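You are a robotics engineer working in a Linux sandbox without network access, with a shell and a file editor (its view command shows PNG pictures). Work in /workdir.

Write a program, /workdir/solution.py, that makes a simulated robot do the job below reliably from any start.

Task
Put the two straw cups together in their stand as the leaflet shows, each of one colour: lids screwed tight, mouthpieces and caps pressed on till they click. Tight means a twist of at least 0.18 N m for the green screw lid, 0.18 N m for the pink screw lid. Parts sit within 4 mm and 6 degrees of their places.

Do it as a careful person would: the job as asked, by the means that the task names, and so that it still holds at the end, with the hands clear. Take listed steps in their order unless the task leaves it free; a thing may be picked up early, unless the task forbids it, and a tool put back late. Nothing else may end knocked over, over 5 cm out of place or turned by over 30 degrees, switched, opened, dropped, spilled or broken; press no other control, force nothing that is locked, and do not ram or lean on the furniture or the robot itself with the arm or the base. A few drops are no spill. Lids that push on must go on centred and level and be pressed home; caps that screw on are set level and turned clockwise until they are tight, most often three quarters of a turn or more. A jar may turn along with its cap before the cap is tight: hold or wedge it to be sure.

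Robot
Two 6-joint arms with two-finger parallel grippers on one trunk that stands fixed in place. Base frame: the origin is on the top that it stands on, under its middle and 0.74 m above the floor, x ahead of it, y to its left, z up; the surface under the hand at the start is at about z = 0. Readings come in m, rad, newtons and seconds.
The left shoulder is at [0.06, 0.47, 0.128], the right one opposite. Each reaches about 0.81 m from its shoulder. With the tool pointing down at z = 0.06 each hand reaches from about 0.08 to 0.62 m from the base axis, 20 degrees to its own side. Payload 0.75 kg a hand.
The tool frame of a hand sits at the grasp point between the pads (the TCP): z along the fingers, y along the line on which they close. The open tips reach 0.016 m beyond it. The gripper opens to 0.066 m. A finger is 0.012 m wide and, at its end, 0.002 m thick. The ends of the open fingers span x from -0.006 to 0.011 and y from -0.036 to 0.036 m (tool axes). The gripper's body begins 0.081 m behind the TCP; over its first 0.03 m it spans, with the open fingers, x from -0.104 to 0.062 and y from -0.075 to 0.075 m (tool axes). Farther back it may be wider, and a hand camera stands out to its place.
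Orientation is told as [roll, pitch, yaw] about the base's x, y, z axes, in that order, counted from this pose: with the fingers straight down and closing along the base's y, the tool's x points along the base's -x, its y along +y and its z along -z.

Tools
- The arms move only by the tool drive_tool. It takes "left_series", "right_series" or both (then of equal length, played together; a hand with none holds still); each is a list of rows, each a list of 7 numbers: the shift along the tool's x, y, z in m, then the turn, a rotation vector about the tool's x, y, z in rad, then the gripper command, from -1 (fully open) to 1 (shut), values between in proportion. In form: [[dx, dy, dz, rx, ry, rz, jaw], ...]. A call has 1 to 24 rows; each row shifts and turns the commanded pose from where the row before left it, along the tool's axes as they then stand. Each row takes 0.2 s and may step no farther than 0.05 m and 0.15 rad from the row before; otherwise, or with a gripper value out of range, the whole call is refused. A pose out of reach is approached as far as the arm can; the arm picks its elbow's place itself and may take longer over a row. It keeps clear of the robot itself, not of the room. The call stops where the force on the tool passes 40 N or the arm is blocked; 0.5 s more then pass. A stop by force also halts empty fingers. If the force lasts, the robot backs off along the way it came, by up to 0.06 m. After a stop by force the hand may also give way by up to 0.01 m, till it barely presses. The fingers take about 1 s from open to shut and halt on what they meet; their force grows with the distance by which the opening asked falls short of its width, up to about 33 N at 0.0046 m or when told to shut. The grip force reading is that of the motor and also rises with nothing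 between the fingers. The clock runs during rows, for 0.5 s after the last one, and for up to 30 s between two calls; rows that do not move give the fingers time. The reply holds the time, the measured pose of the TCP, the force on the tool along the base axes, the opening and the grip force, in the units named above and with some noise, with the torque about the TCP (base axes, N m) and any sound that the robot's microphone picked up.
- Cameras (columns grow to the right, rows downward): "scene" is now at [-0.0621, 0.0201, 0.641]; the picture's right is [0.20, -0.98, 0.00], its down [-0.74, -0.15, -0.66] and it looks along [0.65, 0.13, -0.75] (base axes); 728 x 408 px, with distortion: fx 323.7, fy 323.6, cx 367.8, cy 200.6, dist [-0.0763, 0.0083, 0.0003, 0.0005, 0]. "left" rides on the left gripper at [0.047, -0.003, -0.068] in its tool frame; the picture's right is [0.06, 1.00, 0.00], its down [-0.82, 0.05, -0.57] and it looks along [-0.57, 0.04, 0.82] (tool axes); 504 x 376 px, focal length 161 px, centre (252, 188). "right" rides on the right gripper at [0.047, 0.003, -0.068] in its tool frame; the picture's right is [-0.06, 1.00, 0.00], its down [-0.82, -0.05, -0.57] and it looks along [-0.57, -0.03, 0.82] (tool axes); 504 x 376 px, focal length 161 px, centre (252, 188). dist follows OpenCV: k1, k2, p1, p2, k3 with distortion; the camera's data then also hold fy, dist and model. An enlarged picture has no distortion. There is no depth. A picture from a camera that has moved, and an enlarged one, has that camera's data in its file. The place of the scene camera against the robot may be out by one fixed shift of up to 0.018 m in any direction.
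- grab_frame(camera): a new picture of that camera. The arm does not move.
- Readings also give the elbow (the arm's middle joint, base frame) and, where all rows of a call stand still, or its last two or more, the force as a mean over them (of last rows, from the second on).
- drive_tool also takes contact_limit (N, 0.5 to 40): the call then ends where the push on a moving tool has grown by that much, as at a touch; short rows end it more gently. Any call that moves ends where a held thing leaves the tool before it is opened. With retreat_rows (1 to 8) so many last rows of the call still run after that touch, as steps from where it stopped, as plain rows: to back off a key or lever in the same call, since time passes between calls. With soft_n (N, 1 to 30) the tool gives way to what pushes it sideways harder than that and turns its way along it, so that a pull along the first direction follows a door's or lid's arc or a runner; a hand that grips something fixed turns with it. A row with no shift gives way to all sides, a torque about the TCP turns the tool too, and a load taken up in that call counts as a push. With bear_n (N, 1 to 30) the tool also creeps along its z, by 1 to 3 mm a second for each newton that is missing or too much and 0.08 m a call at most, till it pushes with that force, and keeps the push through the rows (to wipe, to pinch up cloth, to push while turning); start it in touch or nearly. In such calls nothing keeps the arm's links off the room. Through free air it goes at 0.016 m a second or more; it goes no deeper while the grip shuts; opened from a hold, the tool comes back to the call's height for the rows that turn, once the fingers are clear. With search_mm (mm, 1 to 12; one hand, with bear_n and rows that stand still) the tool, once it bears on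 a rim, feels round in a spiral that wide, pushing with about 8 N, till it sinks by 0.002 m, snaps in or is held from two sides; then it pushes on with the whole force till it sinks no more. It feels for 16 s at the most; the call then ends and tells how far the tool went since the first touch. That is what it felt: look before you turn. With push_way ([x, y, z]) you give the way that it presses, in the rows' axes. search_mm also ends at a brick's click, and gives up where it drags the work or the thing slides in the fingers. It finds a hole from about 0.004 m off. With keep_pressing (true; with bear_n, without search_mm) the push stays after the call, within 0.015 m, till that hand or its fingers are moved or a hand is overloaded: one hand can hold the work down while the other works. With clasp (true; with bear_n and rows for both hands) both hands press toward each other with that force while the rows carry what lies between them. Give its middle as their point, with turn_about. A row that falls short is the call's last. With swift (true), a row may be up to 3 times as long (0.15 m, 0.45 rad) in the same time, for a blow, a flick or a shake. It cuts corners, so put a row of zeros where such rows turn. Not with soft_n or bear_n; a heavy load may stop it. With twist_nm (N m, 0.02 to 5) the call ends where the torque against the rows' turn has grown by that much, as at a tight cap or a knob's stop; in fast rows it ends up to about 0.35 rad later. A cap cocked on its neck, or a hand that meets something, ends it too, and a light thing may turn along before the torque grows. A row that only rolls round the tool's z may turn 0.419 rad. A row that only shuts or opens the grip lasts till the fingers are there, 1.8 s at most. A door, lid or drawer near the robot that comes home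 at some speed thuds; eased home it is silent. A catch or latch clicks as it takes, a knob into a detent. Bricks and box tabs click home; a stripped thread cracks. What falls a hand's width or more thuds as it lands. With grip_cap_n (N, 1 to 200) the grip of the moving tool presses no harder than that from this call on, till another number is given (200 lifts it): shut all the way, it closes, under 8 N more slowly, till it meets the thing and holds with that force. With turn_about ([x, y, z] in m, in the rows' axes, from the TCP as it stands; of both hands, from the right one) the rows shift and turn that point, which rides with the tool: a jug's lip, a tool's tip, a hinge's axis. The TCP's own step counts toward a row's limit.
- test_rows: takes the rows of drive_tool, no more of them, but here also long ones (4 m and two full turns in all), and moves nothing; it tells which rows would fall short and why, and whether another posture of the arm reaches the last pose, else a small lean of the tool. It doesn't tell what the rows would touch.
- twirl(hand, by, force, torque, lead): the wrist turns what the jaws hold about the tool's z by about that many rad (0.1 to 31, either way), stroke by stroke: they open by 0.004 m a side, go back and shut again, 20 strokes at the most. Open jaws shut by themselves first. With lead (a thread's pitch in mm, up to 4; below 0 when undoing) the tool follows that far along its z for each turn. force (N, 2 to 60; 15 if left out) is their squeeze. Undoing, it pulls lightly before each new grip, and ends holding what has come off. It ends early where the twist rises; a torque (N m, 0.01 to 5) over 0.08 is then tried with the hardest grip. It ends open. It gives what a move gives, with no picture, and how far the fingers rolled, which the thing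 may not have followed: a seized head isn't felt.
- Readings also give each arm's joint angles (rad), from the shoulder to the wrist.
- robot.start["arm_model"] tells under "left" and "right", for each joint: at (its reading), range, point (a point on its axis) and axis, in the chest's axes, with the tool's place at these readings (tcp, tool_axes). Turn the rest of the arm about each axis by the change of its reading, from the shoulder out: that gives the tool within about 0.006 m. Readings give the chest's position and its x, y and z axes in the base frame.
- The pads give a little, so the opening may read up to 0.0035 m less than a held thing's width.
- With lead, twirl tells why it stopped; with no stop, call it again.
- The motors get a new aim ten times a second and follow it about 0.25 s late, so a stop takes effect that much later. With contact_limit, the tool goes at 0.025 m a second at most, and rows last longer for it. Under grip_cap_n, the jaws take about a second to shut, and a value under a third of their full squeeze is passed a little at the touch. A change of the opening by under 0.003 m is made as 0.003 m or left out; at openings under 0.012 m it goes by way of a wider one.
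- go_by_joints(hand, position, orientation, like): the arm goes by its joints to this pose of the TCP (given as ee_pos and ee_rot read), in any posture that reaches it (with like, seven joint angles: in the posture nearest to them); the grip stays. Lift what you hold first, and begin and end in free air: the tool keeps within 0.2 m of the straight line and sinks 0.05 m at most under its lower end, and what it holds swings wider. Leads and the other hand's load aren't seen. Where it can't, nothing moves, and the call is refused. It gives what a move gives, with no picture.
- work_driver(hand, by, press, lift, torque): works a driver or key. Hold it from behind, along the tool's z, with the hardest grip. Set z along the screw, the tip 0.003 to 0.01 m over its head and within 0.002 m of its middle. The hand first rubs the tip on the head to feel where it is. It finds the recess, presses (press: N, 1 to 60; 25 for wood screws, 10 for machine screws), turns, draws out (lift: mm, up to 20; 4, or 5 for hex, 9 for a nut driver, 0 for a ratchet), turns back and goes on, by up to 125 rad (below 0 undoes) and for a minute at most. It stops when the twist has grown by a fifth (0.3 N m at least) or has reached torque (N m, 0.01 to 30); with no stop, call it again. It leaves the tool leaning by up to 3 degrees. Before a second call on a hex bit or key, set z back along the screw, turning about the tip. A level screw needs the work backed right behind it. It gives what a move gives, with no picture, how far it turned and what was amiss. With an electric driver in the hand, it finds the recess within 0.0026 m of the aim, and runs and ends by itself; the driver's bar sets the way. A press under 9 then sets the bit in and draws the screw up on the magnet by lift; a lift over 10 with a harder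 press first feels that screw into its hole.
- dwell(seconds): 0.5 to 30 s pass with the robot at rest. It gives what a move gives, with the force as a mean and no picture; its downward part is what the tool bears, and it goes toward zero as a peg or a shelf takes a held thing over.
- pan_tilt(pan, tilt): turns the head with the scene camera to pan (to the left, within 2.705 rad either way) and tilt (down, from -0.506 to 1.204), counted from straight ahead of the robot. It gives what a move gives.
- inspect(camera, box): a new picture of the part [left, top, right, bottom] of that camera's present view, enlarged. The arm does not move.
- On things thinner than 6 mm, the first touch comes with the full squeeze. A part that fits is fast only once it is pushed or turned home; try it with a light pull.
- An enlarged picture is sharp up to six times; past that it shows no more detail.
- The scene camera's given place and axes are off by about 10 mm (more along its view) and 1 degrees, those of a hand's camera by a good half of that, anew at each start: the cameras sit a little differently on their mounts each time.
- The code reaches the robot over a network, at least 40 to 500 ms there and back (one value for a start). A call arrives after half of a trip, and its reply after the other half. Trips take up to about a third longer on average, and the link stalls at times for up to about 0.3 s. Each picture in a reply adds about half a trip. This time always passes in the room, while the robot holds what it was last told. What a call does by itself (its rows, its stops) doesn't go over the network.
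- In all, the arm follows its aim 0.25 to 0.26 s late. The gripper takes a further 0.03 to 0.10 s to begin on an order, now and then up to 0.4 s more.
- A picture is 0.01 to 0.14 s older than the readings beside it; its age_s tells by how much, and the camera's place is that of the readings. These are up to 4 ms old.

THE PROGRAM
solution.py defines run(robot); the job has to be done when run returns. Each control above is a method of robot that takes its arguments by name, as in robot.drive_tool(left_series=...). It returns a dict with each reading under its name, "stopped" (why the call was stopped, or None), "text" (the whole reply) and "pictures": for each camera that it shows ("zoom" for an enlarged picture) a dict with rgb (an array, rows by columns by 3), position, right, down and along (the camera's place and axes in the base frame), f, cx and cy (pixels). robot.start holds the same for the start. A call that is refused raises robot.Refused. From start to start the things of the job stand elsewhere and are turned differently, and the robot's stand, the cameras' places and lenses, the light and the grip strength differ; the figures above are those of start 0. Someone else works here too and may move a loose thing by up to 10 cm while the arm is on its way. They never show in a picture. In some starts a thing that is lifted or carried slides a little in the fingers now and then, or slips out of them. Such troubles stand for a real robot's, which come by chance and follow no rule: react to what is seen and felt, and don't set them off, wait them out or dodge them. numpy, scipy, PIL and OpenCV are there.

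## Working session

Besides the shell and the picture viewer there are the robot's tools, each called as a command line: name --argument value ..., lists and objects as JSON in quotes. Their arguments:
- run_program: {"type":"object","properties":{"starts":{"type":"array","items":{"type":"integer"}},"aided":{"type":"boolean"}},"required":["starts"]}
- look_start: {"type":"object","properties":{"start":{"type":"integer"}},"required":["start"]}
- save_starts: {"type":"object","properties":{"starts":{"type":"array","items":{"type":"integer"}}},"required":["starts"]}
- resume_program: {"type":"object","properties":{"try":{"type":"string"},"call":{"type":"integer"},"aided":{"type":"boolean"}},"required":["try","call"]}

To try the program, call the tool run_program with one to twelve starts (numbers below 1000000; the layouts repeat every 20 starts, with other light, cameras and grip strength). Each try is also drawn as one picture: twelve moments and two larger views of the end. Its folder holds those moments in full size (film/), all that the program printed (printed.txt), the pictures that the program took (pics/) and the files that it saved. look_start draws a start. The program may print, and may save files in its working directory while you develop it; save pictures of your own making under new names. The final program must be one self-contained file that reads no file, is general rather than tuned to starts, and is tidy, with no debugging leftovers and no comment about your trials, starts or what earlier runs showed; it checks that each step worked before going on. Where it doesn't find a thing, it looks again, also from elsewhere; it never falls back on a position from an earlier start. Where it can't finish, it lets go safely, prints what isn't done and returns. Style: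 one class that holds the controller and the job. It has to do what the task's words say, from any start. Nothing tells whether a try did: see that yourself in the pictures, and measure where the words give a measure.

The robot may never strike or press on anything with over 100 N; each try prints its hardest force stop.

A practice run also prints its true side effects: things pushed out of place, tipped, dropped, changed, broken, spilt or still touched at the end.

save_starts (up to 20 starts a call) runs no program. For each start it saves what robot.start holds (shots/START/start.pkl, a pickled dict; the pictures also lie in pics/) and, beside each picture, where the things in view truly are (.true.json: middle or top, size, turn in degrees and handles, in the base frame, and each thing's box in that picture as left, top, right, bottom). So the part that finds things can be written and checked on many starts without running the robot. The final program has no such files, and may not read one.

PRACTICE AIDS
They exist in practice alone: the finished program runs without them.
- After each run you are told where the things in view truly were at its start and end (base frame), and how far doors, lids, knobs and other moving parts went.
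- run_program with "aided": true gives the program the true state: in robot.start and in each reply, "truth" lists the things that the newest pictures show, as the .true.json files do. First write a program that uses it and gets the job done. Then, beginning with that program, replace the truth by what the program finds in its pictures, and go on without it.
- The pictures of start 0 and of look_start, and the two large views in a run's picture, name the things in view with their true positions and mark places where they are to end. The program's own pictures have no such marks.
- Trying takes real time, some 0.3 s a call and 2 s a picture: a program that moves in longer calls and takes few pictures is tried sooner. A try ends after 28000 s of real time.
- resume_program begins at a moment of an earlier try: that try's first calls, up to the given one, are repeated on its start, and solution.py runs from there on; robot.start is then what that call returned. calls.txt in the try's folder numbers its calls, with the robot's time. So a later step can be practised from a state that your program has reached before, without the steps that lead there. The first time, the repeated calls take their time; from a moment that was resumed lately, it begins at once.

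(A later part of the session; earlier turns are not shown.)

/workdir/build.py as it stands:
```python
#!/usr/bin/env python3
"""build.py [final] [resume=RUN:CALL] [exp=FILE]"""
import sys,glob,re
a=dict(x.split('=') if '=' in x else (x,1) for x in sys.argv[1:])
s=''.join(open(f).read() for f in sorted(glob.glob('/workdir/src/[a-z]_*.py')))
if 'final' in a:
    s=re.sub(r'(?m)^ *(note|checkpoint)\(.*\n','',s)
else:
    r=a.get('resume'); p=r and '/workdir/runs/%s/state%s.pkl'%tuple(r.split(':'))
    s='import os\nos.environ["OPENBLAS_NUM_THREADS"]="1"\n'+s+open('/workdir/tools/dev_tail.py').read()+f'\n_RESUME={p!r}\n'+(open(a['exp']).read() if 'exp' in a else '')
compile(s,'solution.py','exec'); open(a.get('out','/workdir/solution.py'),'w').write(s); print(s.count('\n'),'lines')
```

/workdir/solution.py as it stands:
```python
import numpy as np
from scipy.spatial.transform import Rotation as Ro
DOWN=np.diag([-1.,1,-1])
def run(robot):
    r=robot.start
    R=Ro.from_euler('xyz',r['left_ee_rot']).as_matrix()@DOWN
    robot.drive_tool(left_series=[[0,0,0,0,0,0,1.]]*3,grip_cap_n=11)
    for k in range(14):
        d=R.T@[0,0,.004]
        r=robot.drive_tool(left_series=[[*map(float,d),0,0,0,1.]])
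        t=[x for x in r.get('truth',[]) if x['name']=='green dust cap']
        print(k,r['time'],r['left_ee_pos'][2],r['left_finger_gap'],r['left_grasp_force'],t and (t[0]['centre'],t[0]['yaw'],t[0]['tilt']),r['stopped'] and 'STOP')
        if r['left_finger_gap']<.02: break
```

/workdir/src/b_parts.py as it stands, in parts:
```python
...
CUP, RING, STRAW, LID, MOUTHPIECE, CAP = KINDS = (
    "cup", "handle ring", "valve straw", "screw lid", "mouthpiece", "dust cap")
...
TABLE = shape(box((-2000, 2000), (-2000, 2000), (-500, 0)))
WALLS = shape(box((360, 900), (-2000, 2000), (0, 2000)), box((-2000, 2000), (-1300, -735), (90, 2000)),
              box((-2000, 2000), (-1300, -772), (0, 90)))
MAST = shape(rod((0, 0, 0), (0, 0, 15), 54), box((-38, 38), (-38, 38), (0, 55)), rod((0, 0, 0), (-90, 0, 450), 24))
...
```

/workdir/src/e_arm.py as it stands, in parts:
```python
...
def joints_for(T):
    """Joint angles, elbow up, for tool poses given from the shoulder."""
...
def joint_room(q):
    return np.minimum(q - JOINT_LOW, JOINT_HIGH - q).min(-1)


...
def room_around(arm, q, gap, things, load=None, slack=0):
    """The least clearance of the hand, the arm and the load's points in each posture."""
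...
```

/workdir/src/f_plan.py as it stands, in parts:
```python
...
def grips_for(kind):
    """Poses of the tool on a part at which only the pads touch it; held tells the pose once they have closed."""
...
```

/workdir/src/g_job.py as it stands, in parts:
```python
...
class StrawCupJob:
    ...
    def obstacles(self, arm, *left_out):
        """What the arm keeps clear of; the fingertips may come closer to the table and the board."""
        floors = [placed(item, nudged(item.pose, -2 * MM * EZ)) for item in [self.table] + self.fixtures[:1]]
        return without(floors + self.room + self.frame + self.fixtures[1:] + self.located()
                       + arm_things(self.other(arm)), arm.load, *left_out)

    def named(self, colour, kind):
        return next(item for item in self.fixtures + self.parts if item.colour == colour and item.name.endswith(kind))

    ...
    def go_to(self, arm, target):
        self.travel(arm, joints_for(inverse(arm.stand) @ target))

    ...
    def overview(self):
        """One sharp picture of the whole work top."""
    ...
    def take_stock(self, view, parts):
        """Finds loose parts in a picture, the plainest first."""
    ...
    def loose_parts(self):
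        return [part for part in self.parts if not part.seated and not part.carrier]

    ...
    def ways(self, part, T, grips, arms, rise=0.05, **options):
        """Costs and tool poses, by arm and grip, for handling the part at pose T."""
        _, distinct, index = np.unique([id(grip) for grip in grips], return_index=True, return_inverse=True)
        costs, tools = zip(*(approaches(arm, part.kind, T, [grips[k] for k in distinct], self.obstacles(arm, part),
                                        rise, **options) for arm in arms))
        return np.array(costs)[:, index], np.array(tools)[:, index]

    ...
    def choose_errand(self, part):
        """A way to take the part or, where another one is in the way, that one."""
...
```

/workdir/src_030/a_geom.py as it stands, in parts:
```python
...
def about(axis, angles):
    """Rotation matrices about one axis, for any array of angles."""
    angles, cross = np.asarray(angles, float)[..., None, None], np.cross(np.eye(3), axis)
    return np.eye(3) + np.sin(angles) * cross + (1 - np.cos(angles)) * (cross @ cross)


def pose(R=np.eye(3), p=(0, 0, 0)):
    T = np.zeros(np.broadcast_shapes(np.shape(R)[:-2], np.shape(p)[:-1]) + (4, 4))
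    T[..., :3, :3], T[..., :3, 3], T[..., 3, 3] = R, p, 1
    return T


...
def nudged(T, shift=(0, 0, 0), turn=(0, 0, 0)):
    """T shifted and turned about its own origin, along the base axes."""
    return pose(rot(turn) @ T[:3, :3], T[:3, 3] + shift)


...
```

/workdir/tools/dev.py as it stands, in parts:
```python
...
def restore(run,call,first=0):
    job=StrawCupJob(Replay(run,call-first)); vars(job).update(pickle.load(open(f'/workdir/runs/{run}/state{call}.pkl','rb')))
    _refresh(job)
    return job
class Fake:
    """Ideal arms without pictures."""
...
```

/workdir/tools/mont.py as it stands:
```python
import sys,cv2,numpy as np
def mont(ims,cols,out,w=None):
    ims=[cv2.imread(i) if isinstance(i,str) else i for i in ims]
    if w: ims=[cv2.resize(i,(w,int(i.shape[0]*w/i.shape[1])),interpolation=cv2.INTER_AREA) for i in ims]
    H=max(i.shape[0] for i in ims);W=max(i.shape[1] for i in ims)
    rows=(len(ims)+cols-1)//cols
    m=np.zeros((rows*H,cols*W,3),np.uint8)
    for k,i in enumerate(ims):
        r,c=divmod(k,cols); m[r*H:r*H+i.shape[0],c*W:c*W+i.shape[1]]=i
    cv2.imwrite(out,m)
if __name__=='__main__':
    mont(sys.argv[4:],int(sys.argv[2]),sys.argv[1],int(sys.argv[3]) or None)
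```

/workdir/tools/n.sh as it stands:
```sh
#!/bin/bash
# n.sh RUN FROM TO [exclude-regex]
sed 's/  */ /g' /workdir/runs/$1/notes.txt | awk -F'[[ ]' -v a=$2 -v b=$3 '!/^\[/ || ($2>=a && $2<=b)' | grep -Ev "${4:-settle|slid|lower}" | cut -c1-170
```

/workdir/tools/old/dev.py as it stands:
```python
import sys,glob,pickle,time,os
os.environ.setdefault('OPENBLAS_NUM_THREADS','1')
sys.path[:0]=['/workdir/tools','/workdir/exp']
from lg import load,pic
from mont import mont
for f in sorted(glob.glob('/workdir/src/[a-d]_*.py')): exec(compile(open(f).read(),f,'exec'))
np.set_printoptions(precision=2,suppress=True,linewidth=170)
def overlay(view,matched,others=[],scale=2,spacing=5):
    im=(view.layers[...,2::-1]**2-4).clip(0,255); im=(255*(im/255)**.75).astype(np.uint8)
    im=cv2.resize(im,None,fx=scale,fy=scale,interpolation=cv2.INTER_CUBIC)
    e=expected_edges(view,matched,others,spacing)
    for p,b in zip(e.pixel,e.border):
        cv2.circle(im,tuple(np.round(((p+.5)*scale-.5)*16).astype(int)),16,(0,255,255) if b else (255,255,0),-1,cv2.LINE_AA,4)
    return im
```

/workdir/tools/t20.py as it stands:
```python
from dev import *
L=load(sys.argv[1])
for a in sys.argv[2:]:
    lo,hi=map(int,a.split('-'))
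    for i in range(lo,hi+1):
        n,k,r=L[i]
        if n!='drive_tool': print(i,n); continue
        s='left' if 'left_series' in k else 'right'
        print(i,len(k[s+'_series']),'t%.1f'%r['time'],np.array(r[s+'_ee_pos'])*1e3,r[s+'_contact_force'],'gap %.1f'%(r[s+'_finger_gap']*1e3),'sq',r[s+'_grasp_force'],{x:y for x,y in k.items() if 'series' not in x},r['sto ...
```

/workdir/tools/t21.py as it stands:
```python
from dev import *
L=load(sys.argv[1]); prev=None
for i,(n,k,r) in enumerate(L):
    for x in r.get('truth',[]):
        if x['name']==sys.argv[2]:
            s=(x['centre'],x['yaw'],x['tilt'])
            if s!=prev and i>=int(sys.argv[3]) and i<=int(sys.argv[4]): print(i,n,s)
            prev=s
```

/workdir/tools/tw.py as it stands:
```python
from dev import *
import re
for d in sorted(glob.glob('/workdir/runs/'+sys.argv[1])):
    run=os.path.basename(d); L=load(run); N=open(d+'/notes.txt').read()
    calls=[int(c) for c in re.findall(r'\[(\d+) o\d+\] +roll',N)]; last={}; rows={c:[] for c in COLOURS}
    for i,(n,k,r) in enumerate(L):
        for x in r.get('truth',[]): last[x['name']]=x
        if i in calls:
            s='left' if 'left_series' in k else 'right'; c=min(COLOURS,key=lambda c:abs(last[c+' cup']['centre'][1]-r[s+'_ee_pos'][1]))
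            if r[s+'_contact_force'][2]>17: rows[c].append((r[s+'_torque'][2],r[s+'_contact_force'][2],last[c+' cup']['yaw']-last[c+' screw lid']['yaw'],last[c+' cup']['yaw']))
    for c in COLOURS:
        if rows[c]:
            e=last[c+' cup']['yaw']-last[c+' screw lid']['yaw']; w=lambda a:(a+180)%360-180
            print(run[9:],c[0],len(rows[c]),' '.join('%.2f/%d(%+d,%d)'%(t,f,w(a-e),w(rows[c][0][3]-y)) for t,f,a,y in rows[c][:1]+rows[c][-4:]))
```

```bash
cd /workdir/tools; cat > t24.py <<'E'
from dev import *
j=restore('031_start105',1090); j.room[1].shape=WALLS; v=j.overview(); p=j.named('pink',CAP); j.take_stock(v,j.loose_parts())
G=[g for g in grips_for(CAP) if g.width>.05]; arm=j.arms[1]
for g in G[2:]:
  for a in range(0,360,20):
    T=p.pose@pose(about(EZ,a*DEG))@g.tool
    if T[2,2]>0: continue
    q=joints_for(inverse(arm.stand)@T); obs=j.obstacles(arm,p)
    r=[room_around(arm,q[None],g.gap,[o])[0] for o in obs]
    print(a,T[:3,2],q,'%.2f'%joint_room(q),obs[np.argmin(r)].name,'%.1f'%(min(r)/MM))
E
python3 t24.py; grep -n "JOINT_LOW\|JOINT_HIGH" ../src/e_arm.py
```

```text
[1094 o0] found pink dust cap [ 425.52 -654.07   22.15] 89.97 True 0.93 0.02 0.97
100 [ 0.21  0.96 -0.17] [-0.9   0.92  1.37  0.95  1.94 -2.48] 0.14 walls -142.6
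120 [ 0.18  0.85 -0.5 ] [-0.86  0.72  1.49  0.77  1.69 -2.44] 0.39 walls -157.9
140 [ 0.13  0.63 -0.77] [-0.77  0.54  1.61  0.59  1.44 -2.35] 0.50 walls -159.7
160 [ 0.07  0.33 -0.94] [-0.64  0.38  1.73  0.35  1.2  -2.16] 0.69 walls -125.9
180 [-0.  0. -1.] [-0.47  0.29  1.83  0.    1.02 -1.83] 0.72 walls -52.6
200 [-0.07 -0.33 -0.94] [-0.28  0.28  1.9  -0.42  0.97 -1.4 ] 0.67 walls -42.3
220 [-0.14 -0.63 -0.77] [-0.11  0.37  1.93 -0.8   1.09 -0.99] 0.75 walls -5.9
240 [-0.18 -0.85 -0.5 ] [ 0.01  0.52  1.92 -1.07  1.3  -0.71] 0.60 table -21.1
260 [-0.21 -0.96 -0.17] [ 0.07  0.73  1.86 -1.24  1.56 -0.53] 0.39 table -73.5
100 [ 0.21  0.96 -0.17] [-0.9   0.94  1.36  0.95  1.93  0.66] 0.15 walls -144.4
120 [ 0.18  0.85 -0.5 ] [-0.86  0.74  1.48  0.77  1.69  0.69] 0.38 walls -152.8
140 [ 0.13  0.63 -0.77] [-0.78  0.55  1.6   0.58  1.44  0.79] 0.57 walls -160.6
160 [ 0.07  0.33 -0.94] [-0.65  0.39  1.72  0.34  1.2   0.97] 0.73 walls -131.9
180 [-0.  0. -1.] [-0.49  0.3   1.82  0.    1.02  1.3 ] 0.72 walls -100.4
200 [-0.07 -0.33 -0.94] [-0.3   0.28  1.9  -0.42  0.97  1.73] 0.67 walls -88.2
220 [-0.14 -0.63 -0.77] [-0.13  0.36  1.93 -0.8   1.09  2.13] 0.72 walls -34.2
240 [-0.18 -0.85 -0.5 ] [-0.    0.51  1.92 -1.07  1.31  2.42] 0.43 table 14.4
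260 [-0.21 -0.96 -0.17] [ 0.07  0.71  1.87 -1.24  1.57  2.6 ] 0.25 table -22.4
5:JOINT_LOW = np.array([-2.6, -1.55, 0.47, -2.75, 0.3, -2.85])
6:JOINT_HIGH = np.array([2.6, 1.12, 2.88, 2.75, 2.08, 2.85])
56:    return np.minimum(q - JOINT_LOW, JOINT_HIGH - q).min(-1)
```

```bash
cd /workdir/tools; sed -i 's/(-1300, -735), (90, 2000)/(-1300, -735), (140, 2000)/; s/(-1300, -772), (0, 90)/(-1300, -772), (0, 140)/' ../src/b_parts.py; cat > t24.py <<'E'
from dev import *
j=restore('031_start105',1090); j.room[1].shape=WALLS; v=j.overview(); p=j.named('pink',CAP); j.take_stock(v,j.loose_parts())
G=[g for g in grips_for(CAP) if g.width>.05]; arm=j.arms[1]
print(j.ways(p,p.pose,G,j.arms)[0])
g=G[3]
for a in (230,240,250):
    T=p.pose@pose(about(EZ,a*DEG))@g.tool; obs=j.obstacles(arm,p)
    for S in (T,T@pose(p=-EZ*.05),nudged(T,EZ*.05)):
        q=joints_for(inverse(arm.stand)@S); r=[room_around(arm,q[None],g.gap,[o])[0] for o in obs]
        print(a,q,'%.2f'%joint_room(q),obs[np.argmin(r)].name,'%.1f'%(min(r)/MM))
e=j.choose_errand(p)
j.robot=Fake(j.reply); j.go_to(e.arm,e.tool@pose(p=-EZ*BACK_OFF)); print('ok')
E
python3 t24.py
```

```text
[1094 o0] found pink dust cap [ 425.52 -654.07   22.15] 89.97 True 0.93 0.02 0.97
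[[ inf  inf  inf  inf]
 [0.37 0.58 0.37 0.58]]
230 [-0.06  0.42  1.93 -0.95  1.19  2.29] 0.56 walls -6.6
230 [ 0.04  0.37  1.88 -0.87  1.31  2.25] 0.60 table 30.0
230 [-0.06  0.31  1.9  -0.91  1.27  2.17] 0.68 walls -6.6
240 [-0.    0.51  1.92 -1.07  1.31  2.42] 0.43 table 14.4
240 [ 0.1   0.47  1.86 -0.98  1.41  2.38] 0.47 table 30.0
240 [-0.    0.39  1.9  -1.04  1.37  2.3 ] 0.55 walls 15.8
250 [ 0.04  0.6   1.9  -1.16  1.43  2.52] 0.33 table -4.2
250 [ 0.15  0.59  1.84 -1.07  1.53  2.48] 0.37 table 12.9
250 [ 0.04  0.48  1.9  -1.15  1.48  2.41] 0.44 walls 16.8
[1094 o1] plan pink dust cap right 6.10 2.00 2.37 inf tilt 50.00 90.00 (STOPOVER [0.14 0.02 0.02] 90.00) 55.00 66.00 0
ok
```

```bash
cd /workdir
./build.py; df -h /workdir | tail -1; du -sh runs
```

```text
2031 lines
/dev/vda        252G   11G   71G  14% /
9.3G	runs
```

run_program --starts '[200,201,202,203,204,205,206,207,208,209]' --aided true

```text
start 200: the program ran to its end; ended at 1376 s after 908 calls; force stops 0; side effects: none; picture: runs/036_start200/film.png
truly, at the start (base frame, m): green cup middle [0.324, 0.402, 0.055], turned 107.0 degrees; green handle ring middle [0.45, 0.418, 0.016], turned -69.0 degrees; green valve straw middle [0.193, 0.188, 0.021], turned -86.0 degrees; pink cup middle [0.184, 0.047, 0.055], turned 169.0 degrees; pink handle ring middle [0.388, -0.235, 0.039], turned -90.0 degrees; pink valve straw middle [0.455, -0.158, 0.021], turned -55.0 degrees; green screw lid middle [0.101, 0.323, 0.014], turned -161.0 degrees; green mouthpiece middle [0.189, -0.052, 0.017], turned -89.0 degrees; green dust cap middle [0.265, 0.249, 0.031], turned 163.0 degrees; pink screw lid middle [0.225, -0.24, 0.023], turned -90.0 degrees; pink mouthpiece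 middle [0.285, -0.15, 0.017], turned -94.0 degrees; pink dust cap middle [0.205, -0.087, 0.031], turned 131.0 degrees; white cup stand middle [0.31, 0.05, 0.024], turned -90.0 degrees; straw cup board middle [0.31, 0.05, 0.044], turned -90.0 degrees; straw cup leaflet middle [0.59, 0.072, 0.133], turned -93.0 degrees
truly, at the end (base frame, m): green cup middle [0.309, 0.118, 0.065], turned 61.0 degrees; green handle ring middle [0.309, 0.119, 0.074], turned 91.0 degrees; pink cup middle [0.309, -0.019, 0.065], turned 154.0 degrees; pink handle ring middle [0.309, -0.019, 0.074], turned -91.0 degrees; green screw lid middle [0.309, 0.118, 0.111], turned 126.0 degrees; green dust cap middle [0.309, 0.118, 0.145], turned 19.0 degrees; pink screw lid middle [0.309, -0.019, 0.111], turned 6.0 degrees; pink dust cap middle [0.309, -0.019, 0.145], turned 57.0 degrees; yellow t-shirt middle [0.286, 0.668, 0.032], its own corners (two of the hem, then the upper outer ends) [[0.29, 0.589, 0.001], [0.282, 0.661, 0.001], [0.384, 0.717, 0.001], [0.209, 0.613, 0.001]], the middle of its top edge [0.309, 0.752, 0.005], 21% lying open

start 201: the program ran to its end; ended at 1354 s after 884 calls; force stops 0; side effects: none; picture: runs/036_start201/film.png
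truly, at the start (base frame, m): green cup middle [0.116, 0.27, 0.046], turned 154.0 degrees; green handle ring middle [0.298, 0.379, 0.033], turned 167.0 degrees; green valve straw middle [0.273, 0.29, 0.027], turned -33.0 degrees; pink cup middle [0.211, 0.153, 0.055], turned -170.0 degrees; pink handle ring middle [0.388, -0.235, 0.039], turned -90.0 degrees; pink valve straw middle [0.488, -0.218, 0.057], turned 110.0 degrees; green screw lid middle [0.187, 0.035, 0.023], turned -75.0 degrees; green mouthpiece middle [0.211, 0.222, 0.017], turned -75.0 degrees; green dust cap middle [0.499, 0.395, 0.022], turned -19.0 degrees; pink screw lid middle [0.225, -0.24, 0.023], turned -90.0 degrees; pink mouthpiece middle [0.235, -0.07, 0.017], turned -59.0 degrees; pink dust cap middle [0.145, -0.091, 0.022], turned -18.0 degrees; white cup stand middle [0.31, 0.05, 0.024], turned -90.0 degrees; straw cup board middle [0.31, 0.05, 0.044], turned -90.0 degrees; straw cup leaflet middle [0.59, 0.079, 0.133], turned -89.0 degrees; yellow t-shirt middle [0.286, 0.668, 0.032], its own corners (two of the hem, then the upper outer ends) [[0.29, 0.589, 0.001], [0.282, 0.661, 0.001], [0.384, 0.717, 0.001], [0.209, 0.613, 0.001]], the middle of its top edge [0.309, 0.752, 0.005], 21% lying open
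truly, at the end (base frame, m): green cup middle [0.31, 0.118, 0.065], turned 180.0 degrees; green handle ring middle [0.308, 0.118, 0.074], turned 90.0 degrees; pink cup middle [0.31, -0.018, 0.065], turned -167.0 degrees; pink handle ring middle [0.31, -0.018, 0.074], turned -90.0 degrees; green screw lid middle [0.31, 0.118, 0.111], turned 119.0 degrees; green dust cap middle [0.31, 0.118, 0.145], turned -44.0 degrees; pink screw lid middle [0.31, -0.018, 0.111], turned 83.0 degrees; pink dust cap middle [0.31, -0.018, 0.145], turned -98.0 degrees; yellow t-shirt middle [0.286, 0.668, 0.032], its own corners (two of the hem, then the upper outer ends) [[0.29, 0.589, 0.001], [0.282, 0.661, 0.001], [0.384, 0.717, 0.001], [0.209, 0.613, 0.001]], the middle of its top edge [0.309, 0.752, 0.005], 21% lying open

start 202: the program ran to its end; ended at 1405 s after 864 calls; force stops 0; side effects: none; picture: runs/036_start202/film.png
truly, at the start (base frame, m): green cup middle [0.102, 0.156, 0.028], turned -104.0 degrees; green handle ring middle [0.445, 0.428, 0.016], turned 113.0 degrees; green valve straw middle [0.232, 0.294, 0.027], turned -158.0 degrees; pink cup middle [0.413, -0.018, 0.055], turned -100.0 degrees; pink handle ring middle [0.388, -0.235, 0.039], turned -90.0 degrees; pink valve straw middle [0.419, -0.101, 0.027], turned 40.0 degrees; green screw lid middle [0.053, 0.219, 0.014], turned -81.0 degrees; green mouthpiece middle [0.233, 0.032, 0.017], turned 14.0 degrees; green dust cap middle [0.183, 0.171, 0.031], turned -114.0 degrees; pink screw lid middle [0.225, -0.24, 0.023], turned -90.0 degrees; pink mouthpiece middle [0.272, 0.227, 0.017], turned -11.0 degrees; pink dust cap middle [0.132, -0.076, 0.022], turned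 9.0 degrees; white cup stand middle [0.31, 0.05, 0.024], turned -90.0 degrees; straw cup board middle [0.31, 0.05, 0.044], turned -90.0 degrees; straw cup leaflet middle [0.592, 0.063, 0.133], turned -89.0 degrees
truly, at the end (base frame, m): green cup middle [0.31, 0.117, 0.065], turned 69.0 degrees; green handle ring middle [0.31, 0.117, 0.074], turned -90.0 degrees; pink cup middle [0.309, -0.019, 0.065], turned -94.0 degrees; pink handle ring middle [0.31, -0.019, 0.074], turned -90.0 degrees; green screw lid middle [0.31, 0.117, 0.111], turned 135.0 degrees; green dust cap middle [0.31, 0.117, 0.145], turned 89.0 degrees; pink screw lid middle [0.309, -0.019, 0.111], turned 10.0 degrees; pink dust cap middle [0.309, -0.019, 0.145], turned -33.0 degrees; yellow t-shirt middle [0.286, 0.668, 0.032], its own corners (two of the hem, then the upper outer ends) [[0.29, 0.589, 0.001], [0.282, 0.661, 0.001], [0.384, 0.717, 0.001], [0.209, 0.613, 0.001]], the middle of its top edge [0.309, 0.752, 0.005], 21% lying open

start 203: the program ran to its end; ended at 1103 s after 929 calls; force stops 6, the hardest at 44 N; side effects: none; picture: runs/036_start203/film.png
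truly, at the start (base frame, m): green cup middle [0.306, 0.327, 0.055], turned -19.0 degrees; green handle ring middle [0.405, 0.464, 0.022], turned 86.0 degrees; green valve straw middle [0.24, -0.028, 0.021], turned 110.0 degrees; pink cup middle [0.1, -0.014, 0.046], turned -154.0 degrees; pink handle ring middle [0.438, -0.185, 0.039], turned -90.0 degrees; pink valve straw middle [0.458, 0.025, 0.027], turned 118.0 degrees; green screw lid middle [0.24, 0.155, 0.023], turned -169.0 degrees; green mouthpiece middle [0.515, 0.128, 0.008], turned 5.0 degrees; green dust cap middle [0.468, 0.235, 0.031], turned 24.0 degrees; pink screw lid middle [0.275, -0.19, 0.023], turned -90.0 degrees; pink mouthpiece middle [0.196, 0.236, 0.008], turned 143.0 degrees; pink dust cap middle [0.344, -0.405, 0.022], turned -78.0 degrees; white cup stand middle [0.36, 0.1, 0.024], turned -90.0 degrees; straw cup board middle [0.36, 0.1, 0.044], turned -90.0 degrees; straw cup leaflet middle [0.635, 0.1, 0.133], turned -90.0 degrees
truly, at the end (base frame, m): green cup middle [0.358, 0.168, 0.065], turned -31.0 degrees; green handle ring middle [0.359, 0.168, 0.074], turned 89.0 degrees; pink cup middle [0.359, 0.032, 0.065], turned -130.0 degrees; pink handle ring middle [0.359, 0.032, 0.074], turned -90.0 degrees; green screw lid middle [0.358, 0.168, 0.111], turned 22.0 degrees; green dust cap middle [0.358, 0.168, 0.145], turned 67.0 degrees; pink screw lid middle [0.359, 0.032, 0.111], turned 147.0 degrees; pink dust cap middle [0.359, 0.032, 0.145], turned -77.0 degrees; yellow t-shirt middle [0.336, 0.718, 0.032], its own corners (two of the hem, then the upper outer ends) [[0.34, 0.639, 0.001], [0.332, 0.711, 0.001], [0.434, 0.767, 0.001], [0.259, 0.663, 0.001]], the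 middle of its top edge [0.359, 0.802, 0.005], 21% lying open

start 204: the program ran to its end; ended at 1611 s after 953 calls; force stops 2, the hardest at 42 N; side effects: none; picture: runs/036_start204/film.png
truly, at the start (base frame, m): green cup middle [0.127, 0.084, 0.046], turned 166.0 degrees; green handle ring middle [0.394, 0.352, 0.028], turned -120.0 degrees; green valve straw middle [0.475, 0.228, 0.024], turned -75.0 degrees; pink cup middle [0.463, -0.036, 0.055], turned 121.0 degrees; pink handle ring middle [0.438, -0.285, 0.039], turned -90.0 degrees; pink valve straw middle [0.162, -0.205, 0.057], turned 94.0 degrees; green screw lid middle [0.275, 0.29, 0.023], turned -90.0 degrees; green mouthpiece middle [0.476, -0.125, 0.017], turned -65.0 degrees; green dust cap middle [0.526, 0.323, 0.025], turned -36.0 degrees; pink screw lid middle [0.275, -0.29, 0.023], turned -90.0 degrees; pink mouthpiece middle [0.26, 0.028, 0.017], turned -2.0 degrees; pink dust cap middle [0.224, -0.025, 0.031], turned -68.0 degrees; white cup stand middle [0.36, 0.0, 0.024], turned -90.0 degrees; straw cup board middle [0.36, 0.0, 0.044], turned -90.0 degrees; straw cup leaflet middle [0.637, 0.003, 0.133], turned -90.0 degrees
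truly, at the end (base frame, m): green cup middle [0.359, 0.069, 0.065], turned -171.0 degrees; green handle ring middle [0.359, 0.069, 0.074], turned -91.0 degrees; pink cup middle [0.345, -0.124, 0.057], turned 139.0 degrees; pink handle ring middle [0.341, -0.131, 0.052], turned -26.0 degrees; pink valve straw middle [0.334, -0.141, 0.047], turned 156.0 degrees; green screw lid middle [0.359, 0.069, 0.111], turned 71.0 degrees; green dust cap middle [0.359, 0.069, 0.145], turned 74.0 degrees; pink screw lid middle [0.32, -0.157, 0.037], turned 149.0 degrees; pink mouthpiece middle [0.26, 0.028, 0.017], turned -2.0 degrees; pink dust cap middle [0.105, 0.346, 0.022], turned -74.0 degrees; yellow t-shirt middle [0.335, 0.618, 0.032], its own corners (two of the hem, then the upper outer ends) [[0.34, 0.539, 0.001], [0.332, 0.611, 0.001], [0.434, 0.667, 0.001], [0.259, 0.563, 0.001]], the middle of its top edge [0.358, 0.702, 0.005], 21% lying open
solution.py:777: RuntimeWarning: invalid value encountered in scalar divide
  local.append((best, best / mask.sum(), placed(part, nudged(T, middle - apply(T, form.centre)))))
Not done: the pink screw lid (the pink screw lid is gone).
Not done: the pink mouthpiece (not begun).
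Not done: the pink dust cap (not begun).

start 205: the program ran to its end; ended at 1176 s after 857 calls; force stops 0; side effects: none; picture: runs/036_start205/film.png
truly, at the start (base frame, m): green cup middle [0.256, 0.002, 0.055], turned 38.0 degrees; green handle ring middle [0.459, 0.324, 0.028], turned 4.0 degrees; green valve straw middle [0.195, 0.217, 0.057], turned 178.0 degrees; pink cup middle [0.479, 0.003, 0.055], turned -170.0 degrees; pink handle ring middle [0.438, -0.185, 0.039], turned -90.0 degrees; pink valve straw middle [0.215, 0.114, 0.057], turned -175.0 degrees; green screw lid middle [0.09, 0.262, 0.014], turned 139.0 degrees; green mouthpiece middle [0.461, 0.164, 0.017], turned 122.0 degrees; green dust cap middle [0.302, 0.329, 0.031], turned 26.0 degrees; pink screw lid middle [0.275, -0.19, 0.023], turned -90.0 degrees; pink mouthpiece middle [0.179, -0.064, 0.008], turned -88.0 degrees; pink dust cap middle [0.325, -0.118, 0.031], turned -76.0 degrees; white cup stand middle [0.36, 0.1, 0.024], turned -90.0 degrees; straw cup board middle [0.36, 0.1, 0.044], turned -90.0 degrees; straw cup leaflet middle [0.637, 0.11, 0.133], turned -92.0 degrees
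truly, at the end (base frame, m): green cup middle [0.361, 0.169, 0.065], turned 64.0 degrees; green handle ring middle [0.362, 0.169, 0.074], turned -91.0 degrees; pink cup middle [0.36, 0.034, 0.065], turned -161.0 degrees; pink handle ring middle [0.359, 0.034, 0.074], turned -90.0 degrees; green screw lid middle [0.361, 0.169, 0.111], turned -8.0 degrees; green dust cap middle [0.361, 0.169, 0.145], turned 70.0 degrees; pink screw lid middle [0.36, 0.034, 0.111], turned 147.0 degrees; pink dust cap middle [0.36, 0.034, 0.145], turned -127.0 degrees; yellow t-shirt middle [0.335, 0.718, 0.032], its own corners (two of the hem, then the upper outer ends) [[0.34, 0.639, 0.001], [0.332, 0.711, 0.001], [0.434, 0.767, 0.001], [0.258, 0.663, 0.001]], the middle of its top edge [0.358, 0.802, 0.005], 21% lying open

start 206: the program ran to its end; ended at 1164 s after 899 calls; force stops 0; side effects: none; picture: runs/036_start206/film.png
truly, at the start (base frame, m): green cup middle [0.259, 0.003, 0.055], turned -22.0 degrees; green handle ring middle [0.451, 0.439, 0.019], turned -171.0 degrees; green valve straw middle [0.265, 0.376, 0.027], turned 8.0 degrees; pink cup middle [0.25, -0.095, 0.055], turned -135.0 degrees; pink handle ring middle [0.438, -0.185, 0.039], turned -90.0 degrees; pink valve straw middle [0.498, 0.006, 0.021], turned 24.0 degrees; green screw lid middle [0.1, 0.269, 0.014], turned 164.0 degrees; green mouthpiece middle [0.484, 0.234, 0.017], turned 40.0 degrees; green dust cap middle [0.366, 0.27, 0.031], turned 113.0 degrees; pink screw lid middle [0.275, -0.19, 0.023], turned -90.0 degrees; pink mouthpiece middle [0.458, 0.05, 0.017], turned -40.0 degrees; pink dust cap middle [0.423, -0.337, 0.022], turned 143.0 degrees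; white cup stand middle [0.36, 0.1, 0.024], turned -90.0 degrees; straw cup board middle [0.36, 0.1, 0.044], turned -90.0 degrees; straw cup leaflet middle [0.635, 0.1, 0.133], turned -90.0 degrees
truly, at the end (base frame, m): green cup middle [0.358, 0.17, 0.065], turned -3.0 degrees; green handle ring middle [0.358, 0.17, 0.074], turned 91.0 degrees; pink cup middle [0.358, 0.034, 0.065], turned -140.0 degrees; pink handle ring middle [0.358, 0.034, 0.074], turned -90.0 degrees; green screw lid middle [0.358, 0.17, 0.111], turned 14.0 degrees; green dust cap middle [0.358, 0.17, 0.145], turned 94.0 degrees; pink screw lid middle [0.358, 0.034, 0.111], turned 142.0 degrees; pink dust cap middle [0.358, 0.034, 0.145], turned 16.0 degrees; yellow t-shirt middle [0.335, 0.718, 0.032], its own corners (two of the hem, then the upper outer ends) [[0.34, 0.639, 0.001], [0.332, 0.711, 0.001], [0.434, 0.767, 0.001], [0.258, 0.663, 0.001]], the middle of its top edge [0.358, 0.802, 0.005], 21% lying open

start 207: the program ran to its end; ended at 1476 s after 856 calls; force stops 0; side effects: none; picture: runs/036_start207/film.png
truly, at the start (base frame, m): green cup middle [0.461, 0.121, 0.055], turned -112.0 degrees; green handle ring middle [0.403, 0.243, 0.033], turned -16.0 degrees; green valve straw middle [0.186, 0.091, 0.057], turned 85.0 degrees; pink cup middle [0.227, -0.291, 0.055], turned -124.0 degrees; pink handle ring middle [0.438, -0.385, 0.039], turned -90.0 degrees; pink valve straw middle [0.464, -0.207, 0.025], turned -107.0 degrees; green screw lid middle [0.28, 0.113, 0.023], turned -124.0 degrees; green mouthpiece middle [0.452, -0.144, 0.017], turned 95.0 degrees; green dust cap middle [0.246, 0.007, 0.031], turned 167.0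 degrees; pink screw lid middle [0.275, -0.39, 0.023], turned -90.0 degrees; pink mouthpiece middle [0.53, -0.273, 0.008], turned -150.0 degrees; pink dust cap middle [0.477, -0.066, 0.031], turned 132.0 degrees; white cup stand middle [0.36, -0.1, 0.024], turned -90.0 degrees; straw cup board middle [0.36, -0.1, 0.044], turned -90.0 degrees; straw cup leaflet middle [0.642, -0.082, 0.133], turned -91.0 degrees
truly, at the end (base frame, m): green cup middle [0.36, -0.032, 0.065], turned -108.0 degrees; green handle ring middle [0.361, -0.032, 0.074], turned -90.0 degrees; pink cup middle [0.361, -0.168, 0.065], turned -122.0 degrees; pink handle ring middle [0.362, -0.167, 0.074], turned -89.0 degrees; green screw lid middle [0.36, -0.032, 0.111], turned 65.0 degrees; green dust cap middle [0.36, -0.032, 0.145], turned -44.0 degrees; pink screw lid middle [0.361, -0.168, 0.111], turned 115.0 degrees; pink dust cap middle [0.361, -0.168, 0.145], turned -7.0 degrees; yellow t-shirt middle [0.336, 0.518, 0.032], its own corners (two of the hem, then the upper outer ends) [[0.34, 0.439, 0.001], [0.332, 0.511, 0.001], [0.434, 0.567, 0.001], [0.259, 0.463, 0.001]], the middle of its top edge [0.359, 0.602, 0.005], 21% lying open

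start 208: the program ran to its end; ended at 1377 s after 879 calls; force stops 0; side effects: none; picture: runs/036_start208/film.png
truly, at the start (base frame, m): green cup middle [0.105, 0.144, 0.046], turned -148.0 degrees; green handle ring middle [0.446, 0.407, 0.024], turned -65.0 degrees; green valve straw middle [0.363, 0.434, 0.021], turned 6.0 degrees; pink cup middle [0.079, -0.113, 0.028], turned 87.0 degrees; pink handle ring middle [0.388, -0.235, 0.039], turned -90.0 degrees; pink valve straw middle [0.485, -0.253, 0.057], turned -62.0 degrees; green screw lid middle [0.287, 0.243, 0.023], turned 23.0 degrees; green mouthpiece middle [0.313, -0.128, 0.017], turned 143.0 degrees; green dust cap middle [0.427, 0.051, 0.031], turned 156.0 degrees; pink screw lid middle [0.225, -0.24, 0.023], turned -90.0 degrees; pink mouthpiece middle [0.205, -0.18, 0.017], turned 73.0 degrees; pink dust cap middle [0.404, -0.06, 0.031], turned 119.0 degrees; white cup stand middle [0.31, 0.05, 0.024], turned -90.0 degrees; straw cup board middle [0.31, 0.05, 0.044], turned -90.0 degrees; straw cup leaflet middle [0.59, 0.061, 0.133], turned -91.0 degrees
truly, at the end (base frame, m): green cup middle [0.309, 0.118, 0.065], turned -125.0 degrees; green handle ring middle [0.309, 0.118, 0.074], turned -90.0 degrees; pink cup middle [0.309, -0.019, 0.065], turned -50.0 degrees; pink handle ring middle [0.309, -0.02, 0.074], turned -90.0 degrees; green screw lid middle [0.309, 0.118, 0.111], turned 176.0 degrees; green dust cap middle [0.309, 0.118, 0.145], turned 19.0 degrees; pink screw lid middle [0.309, -0.019, 0.111], turned 6.0 degrees; pink dust cap middle [0.309, -0.019, 0.145], turned 168.0 degrees; yellow t-shirt middle [0.285, 0.668, 0.032], its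 own corners (two of the hem, then the upper outer ends) [[0.29, 0.589, 0.001], [0.282, 0.661, 0.001], [0.384, 0.717, 0.001], [0.209, 0.613, 0.001]], the middle of its top edge [0.308, 0.752, 0.005], 21% lying open

start 209: the program ran to its end; ended at 1202 s after 850 calls; force stops 0; side effects: none; picture: runs/036_start209/film.png
truly, at the start (base frame, m): green cup middle [0.267, 0.104, 0.055], turned 98.0 degrees; green handle ring middle [0.546, 0.335, 0.018], turned -38.0 degrees; green valve straw middle [0.465, -0.099, 0.027], turned 139.0 degrees; pink cup middle [0.143, -0.047, 0.028], turned -93.0 degrees; pink handle ring middle [0.438, -0.285, 0.039], turned -90.0 degrees; pink valve straw middle [0.338, -0.177, 0.027], turned -159.0 degrees; green screw lid middle [0.25, 0.248, 0.023], turned -68.0 degrees; green mouthpiece middle [0.201, -0.197, 0.008], turned 136.0 degrees; green dust cap middle [0.348, 0.183, 0.031], turned -108.0 degrees; pink screw lid middle [0.275, -0.29, 0.023], turned -90.0 degrees; pink mouthpiece middle [0.525, -0.18, 0.008], turned -147.0 degrees; pink dust cap middle [0.263, -0.388, 0.022], turned -179.0 degrees; white cup stand middle [0.36, 0.0, 0.024], turned -90.0 degrees; straw cup board middle [0.36, 0.0, 0.044], turned -90.0 degrees; straw cup leaflet middle [0.635, 0.0, 0.133], turned -90.0 degrees
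truly, at the end (base frame, m): green cup middle [0.359, 0.069, 0.065], turned 104.0 degrees; green handle ring middle [0.36, 0.068, 0.074], turned -91.0 degrees; pink cup middle [0.358, -0.069, 0.065], turned -156.0 degrees; pink handle ring middle [0.358, -0.069, 0.074], turned -89.0 degrees; green screw lid middle [0.359, 0.069, 0.111], turned 102.0 degrees; green dust cap middle [0.359, 0.069, 0.145], turned 90.0 degrees; pink screw lid middle [0.358, -0.069, 0.111], turned 92.0 degrees; pink dust cap middle [0.358, -0.069, 0.145], turned -72.0 degrees; yellow t-shirt middle [0.335, 0.618, 0.032], its own corners (two of the hem, then the upper outer ends) [[0.34, 0.539, 0.001], [0.332, 0.611, 0.001], [0.434, 0.667, 0.001], [0.259, 0.563, 0.001]], the middle of its top edge [0.358, 0.702, 0.005], 21% lying open
```

```bash
cd /workdir; cd tools; python3 end.py '036_*' | cut -c1-200; python3 tw.py '036_*' | cut -c1-150; python3 t21.py 036_start204 'pink cup' 450 900 | awk 'NR%2==1' | head -40
```

```text
036_start200 t 1375.9 yaw [1.0, -1.0] OK
     [583 o130] plan pink dust cap right 6.46 1.40 2.19 0.71 tilt 20.33 70.00 (STOPOVER [ 0.1 -0.14 0. ] 0.00) 44.4
     [598 o133] put down pink dust cap [ 88.36 -137.36 45.62]
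036_start201 t 1353.3 yaw [0.0, 0.0] OK
036_start202 t 1404.5 yaw [0.0, 0.0] OK
036_start203 t 1102.8 yaw [-1.0, 0.0] OK
036_start204 t 1610.5 yaw [-1.0, 64.0] BAD p.cup[-15 -56  -8]t115 p.ring[-19 -63 -22]t115 p.straw[-26 -73 -41]t115 p.lid[-40 -89 -74]t115 p.mouth[-100   96 -129]t90 p.cap[-255  414 -123]t90
     [626 o129] TROUBLE the pink screw lid isn't where it should be
     [634 o132] TROUBLE the pink screw lid is gone
     [642 o135] TROUBLE the pink screw lid is gone
     [655 o140] TROUBLE the pink screw lid is gone
     [670 o146] TROUBLE the pink screw lid is gone
     [685 o152] TROUBLE the pink screw lid is gone
     [701 o158] TROUBLE the pink screw lid is gone
     [717 o164] TROUBLE the pink screw lid is gone
     [745 o176] TROUBLE the pink screw lid is gone
     [763 o183] TROUBLE the pink screw lid is gone
     [782 o189] TROUBLE the pink screw lid is gone
     [798 o195] TROUBLE the pink screw lid is gone
036_start205 t 1176.0 yaw [-1.0, 0.0] OK
036_start206 t 1164.4 yaw [1.0, 0.0] OK
     [224 o47] TROUBLE the pink handle ring has slipped out
     [673 o155] put down pink mouthpiece [151.23 8.01 20.75]
036_start207 t 1475.3 yaw [0.0, 1.0] OK
036_start208 t 1376.9 yaw [0.0, 0.0] OK
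     [103 o16] TROUBLE no free way for the right arm
036_start209 t 1202.1 yaw [-1.0, 1.0] OK
200 g 5 0.26/25(-1,0) 0.22/25(-1,2) 0.26/25(-1,4) 0.31/36(-1,6) 0.35/36(+0,8)
200 p 5 0.02/18(-4,0) 0.13/24(-1,1) 0.18/24(+0,2) 0.24/25(+0,4) 0.31/31(-1,6)
201 g 6 0.01/21(-7,0) 0.26/24(+0,2) 0.24/24(+0,4) 0.26/27(+0,6) 0.33/29(-1,8)
201 p 9 0.04/20(-5,0) 0.28/30(+0,7) 0.31/29(+0,9) 0.27/33(+0,12) 0.40/31(+0,13)
202 g 6 0.05/19(-9,0) 0.15/22(-2,1) 0.27/30(-1,2) 0.35/29(+0,3) 0.44/30(+1,4)
202 p 5 0.07/25(-5,0) 0.14/26(-2,1) 0.26/23(-1,1) 0.28/30(-1,3) 0.39/29(+0,4)
203 g 5 0.04/20(-6,0) 0.14/23(-2,0) 0.14/30(-1,1) 0.26/31(-1,2) 0.38/30(+1,2)
203 p 19 0.04/17(-7,0) 0.27/35(+0,14) 0.29/33(+0,15) 0.30/33(-1,17) 0.34/34(-1,18)
204 g 7 0.05/18(-5,0) 0.21/25(-1,4) 0.26/27(-1,6) 0.27/32(+0,7) 0.35/31(-1,9)
204 p 6 0.05/26(+30,0) 0.21/27(+33,4) 0.20/25(+34,5) 0.20/25(+34,6) 0.45/32(+35,9)
205 g 6 0.03/19(-6,0) 0.12/27(-2,4) 0.29/24(-2,5) 0.26/29(-2,7) 0.32/28(-1,8)
205 p 8 0.07/19(-5,0) 0.13/25(-1,4) 0.28/28(+0,5) 0.32/34(+0,6) 0.34/35(+0,7)
206 g 5 0.05/22(-6,0) 0.23/22(-2,0) 0.23/27(-1,1) 0.31/22(+0,2) 0.32/34(+0,4)
206 p 6 0.03/22(-17,0) 0.05/24(-7,0) 0.24/22(+0,1) 0.31/30(+1,2) 0.39/31(+1,3)
207 g 7 0.05/21(-6,0) 0.28/32(-1,3) 0.24/25(-1,5) 0.30/36(-1,8) 0.36/36(+0,9)
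207 p 5 0.02/19(-4,0) 0.17/24(-1,1) 0.17/28(+0,2) 0.25/27(+0,3) 0.34/27(+0,5)
208 g 12 0.11/24(-6,0) 0.30/30(+0,9) 0.14/34(+0,10) 0.32/35(+0,11) 0.40/36(+0,12)
208 p 5 0.00/19(-3,0) 0.14/20(+0,1) 0.23/26(+0,3) 0.30/31(+1,4) 0.32/23(+1,6)
209 g 6 0.02/23(-5,0) 0.26/21(-1,2) 0.23/32(-1,4) 0.39/30(+0,5) 0.40/33(+0,7)
209 p 5 0.13/24(-3,0) 0.13/25(-2,1) 0.22/29(-1,2) 0.27/28(+0,3) 0.33/24(+0,5)
465 drive_tool ([0.359, -0.067, 0.065], 124.0, 0)
528 drive_tool ([0.359, -0.068, 0.066], 123.0, 0)
550 drive_tool ([0.359, -0.069, 0.065], 121.0, 0)
552 drive_tool ([0.359, -0.068, 0.065], 121.0, 0)
573 drive_tool ([0.359, -0.068, 0.065], 119.0, 0)
577 drive_tool ([0.358, -0.069, 0.065], 119.0, 1)
579 drive_tool ([0.358, -0.068, 0.065], 118.0, 0)
581 drive_tool ([0.358, -0.069, 0.065], 118.0, 1)
585 drive_tool ([0.358, -0.069, 0.065], 117.0, 0)
587 drive_tool ([0.359, -0.069, 0.065], 115.0, 0)
589 drive_tool ([0.359, -0.069, 0.065], 114.0, 1)
591 drive_tool ([0.359, -0.069, 0.065], 112.0, 0)
593 drive_tool ([0.359, -0.069, 0.065], 112.0, 1)
600 drive_tool ([0.357, -0.069, 0.065], 112.0, 1)
602 drive_tool ([0.357, -0.07, 0.065], 113.0, 1)
604 drive_tool ([0.358, -0.07, 0.066], 110.0, 1)
607 drive_tool ([0.357, -0.069, 0.065], 110.0, 0)
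613 drive_tool ([0.357, -0.07, 0.065], 110.0, 0)
615 inspect ([0.363, -0.062, 0.094], 110.0, 5)
617 inspect ([0.362, -0.061, 0.099], 50.0, 5)
620 drive_tool ([0.362, -0.06, 0.101], -121.0, 6)
623 drive_tool ([0.35, -0.126, 0.057], 144.0, 114)
824 drive_tool ([0.349, -0.125, 0.057], 143.0, 114)
827 drive_tool ([0.346, -0.124, 0.057], 139.0, 115)
```

```bash
cd /workdir; tools/n.sh 036_start204 578 627 'settle|press' | cut -c1-170; cd tools; python3 t20.py 036_start204 584-624 | cut -c1-260; python3 t21.py 036_start204 'pink cup' 610 616
```

```text
[585 o127] roll 1.36 0.19 19.70
[587 o127] roll 1.40 0.20 27.10
[588 o127] roll 1.44 0.21 25.00
[590 o127] roll 1.47 0.20 25.30
[603 o127] roll 1.52 0.06 -0.10
[613 o127] roll 1.55 0.45 32.10
[615 o127] handles 60.47 (-51 -45 -46 -64 -40 -16 -14 -16 -16 -18 -19 -27 -37 -57 -72 -68 -69 -67)
[616 o127] roll 2.60 0.02 -2.60
[617 o127] handles 70.33 (-15 -14 -14 -15 -15 -30 -48 -59 -72 -71 -73 -71 -73 -73 -71 -62 -44 -14)
[618 o127] roll 0.70 0.01 -2.00
[619 o127] handles -79.51 (-19 -20 -18 -16 -25 -43 -64 -72 -72 -69 -65 -66 -69 -68 -61 -36 -26 -19)
[620 o127] roll -0.69 -0.01 -3.90
[621 o127] handles 61.06 (-22 -29 -43 -61 -71 -72 -72 -71 -73 -73 -73 -57 -42 -18 -14 -14 -14 -17)
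[622 o127] roll 0.37 0.04 -3.50
[624 o127] slid [ 3.72 2.02 -36.8 -4.55 3.23 -0.23]
[626 o127] WIDER pink screw lid 0.02 58 0.13 133
[626 o129] measure [ 1.16 1.66 1.7 -0.29 0.21 0.02] pink screw lid 0.05 21 0.12 16 
[626 o129] TROUBLE the pink screw lid isn't where it should be
[626 o129] checkpoint 960.20
584 2 t902.0 [354.8 -64.4 130.8] [-0.7, -1.5, 21.7] gap 36.7 sq 31.0 {} None None
585 2 t903.4 [355.  -64.1 130.8] [0.2, 0.2, 19.7] gap 36.7 sq 31.4 {} None None
586 2 t904.7 [355.6 -64.5 130.9] [3.5, 4.4, 30.2] gap 36.7 sq 31.3 {} None None
587 2 t906.0 [355.4 -64.4 130.9] [1.5, -0.7, 27.1] gap 36.7 sq 31.3 {} None None
588 2 t907.5 [355.4 -64.2 130.9] [0.6, 1.3, 25.0] gap 37.0 sq 30.9 {} None None
589 2 t908.8 [355.4 -64.2 130.8] [-0.3, 1.3, 27.5] gap 36.7 sq 30.8 {} None None
590 2 t910.2 [355.5 -64.3 130.9] [0.5, 1.6, 25.3] gap 37.0 sq 30.4 {} None None
591 2 t911.6 [355.6 -64.3 130.9] [4.3, 6.4, 27.8] gap 37.0 sq 31.6 {} None None
592 2 t913.1 [355.1 -64.6 131.4] [0.2, 0.3, 3.4] gap 37.0 sq 31.0 {} stopped in row 2 (right hand): the force on the tool passed its limit at 42 N (the readings are from after the stop); the commanded pose is now the measured one None
593 2 t914.5 [355.3 -64.6 131.5] [1.9, 3.0, 6.3] gap 37.0 sq 30.8 {} None None
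594 2 t915.8 [355.4 -64.7 131.4] [2.7, 3.9, 12.1] gap 36.7 sq 31.4 {} None None
595 2 t917.2 [355.2 -65.  131.3] [0.8, 0.5, 11.8] gap 36.7 sq 30.7 {} None None
596 2 t918.5 [355.  -64.9 131.2] [1.9, 2.9, 17.1] gap 36.7 sq 31.0 {} None None
597 2 t919.8 [354.9 -65.1 131.2] [-0.1, 0.3, 19.1] gap 36.7 sq 30.6 {} None None
598 2 t921.1 [354.4 -65.2 131.1] [4.7, 7.8, 27.4] gap 37.0 sq 31.1 {} None None
599 2 t922.5 [354.3 -65.4 131. ] [0.5, 1.3, 22.2] gap 37.0 sq 31.3 {} None None
600 2 t923.8 [354.1 -65.5 130.9] [-0.8, 0.6, 26.0] gap 37.0 sq 31.5 {} None None
601 2 t925.1 [353.9 -65.4 130.9] [1.6, 2.8, 28.4] gap 37.0 sq 31.0 {} None None
602 2 t926.4 [353.9 -65.4 130.8] [2.5, 4.4, 31.5] gap 37.0 sq 31.5 {} None None
603 2 t928.2 [354.2 -65.5 132.3] [-4.4, -5.3, -0.1] gap 36.7 sq 31.0 {} None None
604 2 t929.4 [354.3 -65.3 131.8] [-0.1, -0.6, 1.7] gap 36.7 sq 31.3 {} None None
605 2 t930.7 [354.4 -65.2 131.3] [2.1, 2.9, 11.5] gap 36.7 sq 31.1 {} None None
606 2 t932.0 [354.4 -65.3 131.2] [2.5, 4.4, 15.8] gap 36.7 sq 31.5 {} None None
607 2 t933.4 [354.5 -65.2 131.1] [-2.8, -2.3, 14.7] gap 36.7 sq 30.7 {} None None
608 2 t934.7 [354.4 -65.1 131. ] [-1.8, 0.4, 18.4] gap 36.7 sq 30.4 {} None None
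609 2 t936.1 [354.4 -65.3 130.9] [-1.9, -1.3, 20.5] gap 37.0 sq 31.3 {} None None
610 2 t937.5 [354.3 -65.1 130.7] [-3.7, -4.0, 24.0] gap 37.0 sq 31.1 {} None None
611 2 t938.8 [354.5 -65.2 130.7] [-0.4, -0.7, 27.0] gap 37.0 sq 30.7 {} None None
612 2 t940.1 [354.7 -65.3 130.7] [-2.2, -3.4, 31.5] gap 37.0 sq 30.9 {} None None
613 2 t941.6 [354.6 -65.3 130.6] [-1.6, -3.8, 32.1] gap 37.0 sq 30.6 {} None None
614 4 t943.3 [356.  -61.7 160.6] [0.5, 1.5, -3.7] gap 36.7 sq 31.2 {} None None
615 inspect
616 5 t946.3 [355.5 -60.1 165.2] [3.3, 2.2, -2.6] gap 36.7 sq 31.1 {} None None
617 inspect
618 8 t949.8 [356.1 -60.2 166.3] [2.6, 2.5, -2.0] gap 36.7 sq 30.9 {} None None
619 inspect
620 6 t952.8 [355.7 -61.4 166.9] [-0.5, -1.0, -3.9] gap 36.7 sq 31.5 {} None None
621 inspect
622 5 t956.0 [356.5 -60.1 167.9] [0.0, 0.8, -3.5] gap 36.7 sq 31.0 {} None None
623 3 t957.7 [356.9 -59.6 168.3] [2.8, 3.8, -1.6] gap 49.9 sq 0.1 {} None None
624 8 t960.2 [349.3 -65.4 256.8] [-0.9, -0.1, -4.0] gap 49.9 sq 0.1 {} None None
613 drive_tool ([0.357, -0.07, 0.065], 110.0, 0)
614 drive_tool ([0.363, -0.063, 0.094], 110.0, 5)
615 inspect ([0.363, -0.062, 0.094], 110.0, 5)
616 drive_tool ([0.362, -0.06, 0.099], 50.0, 5)
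```

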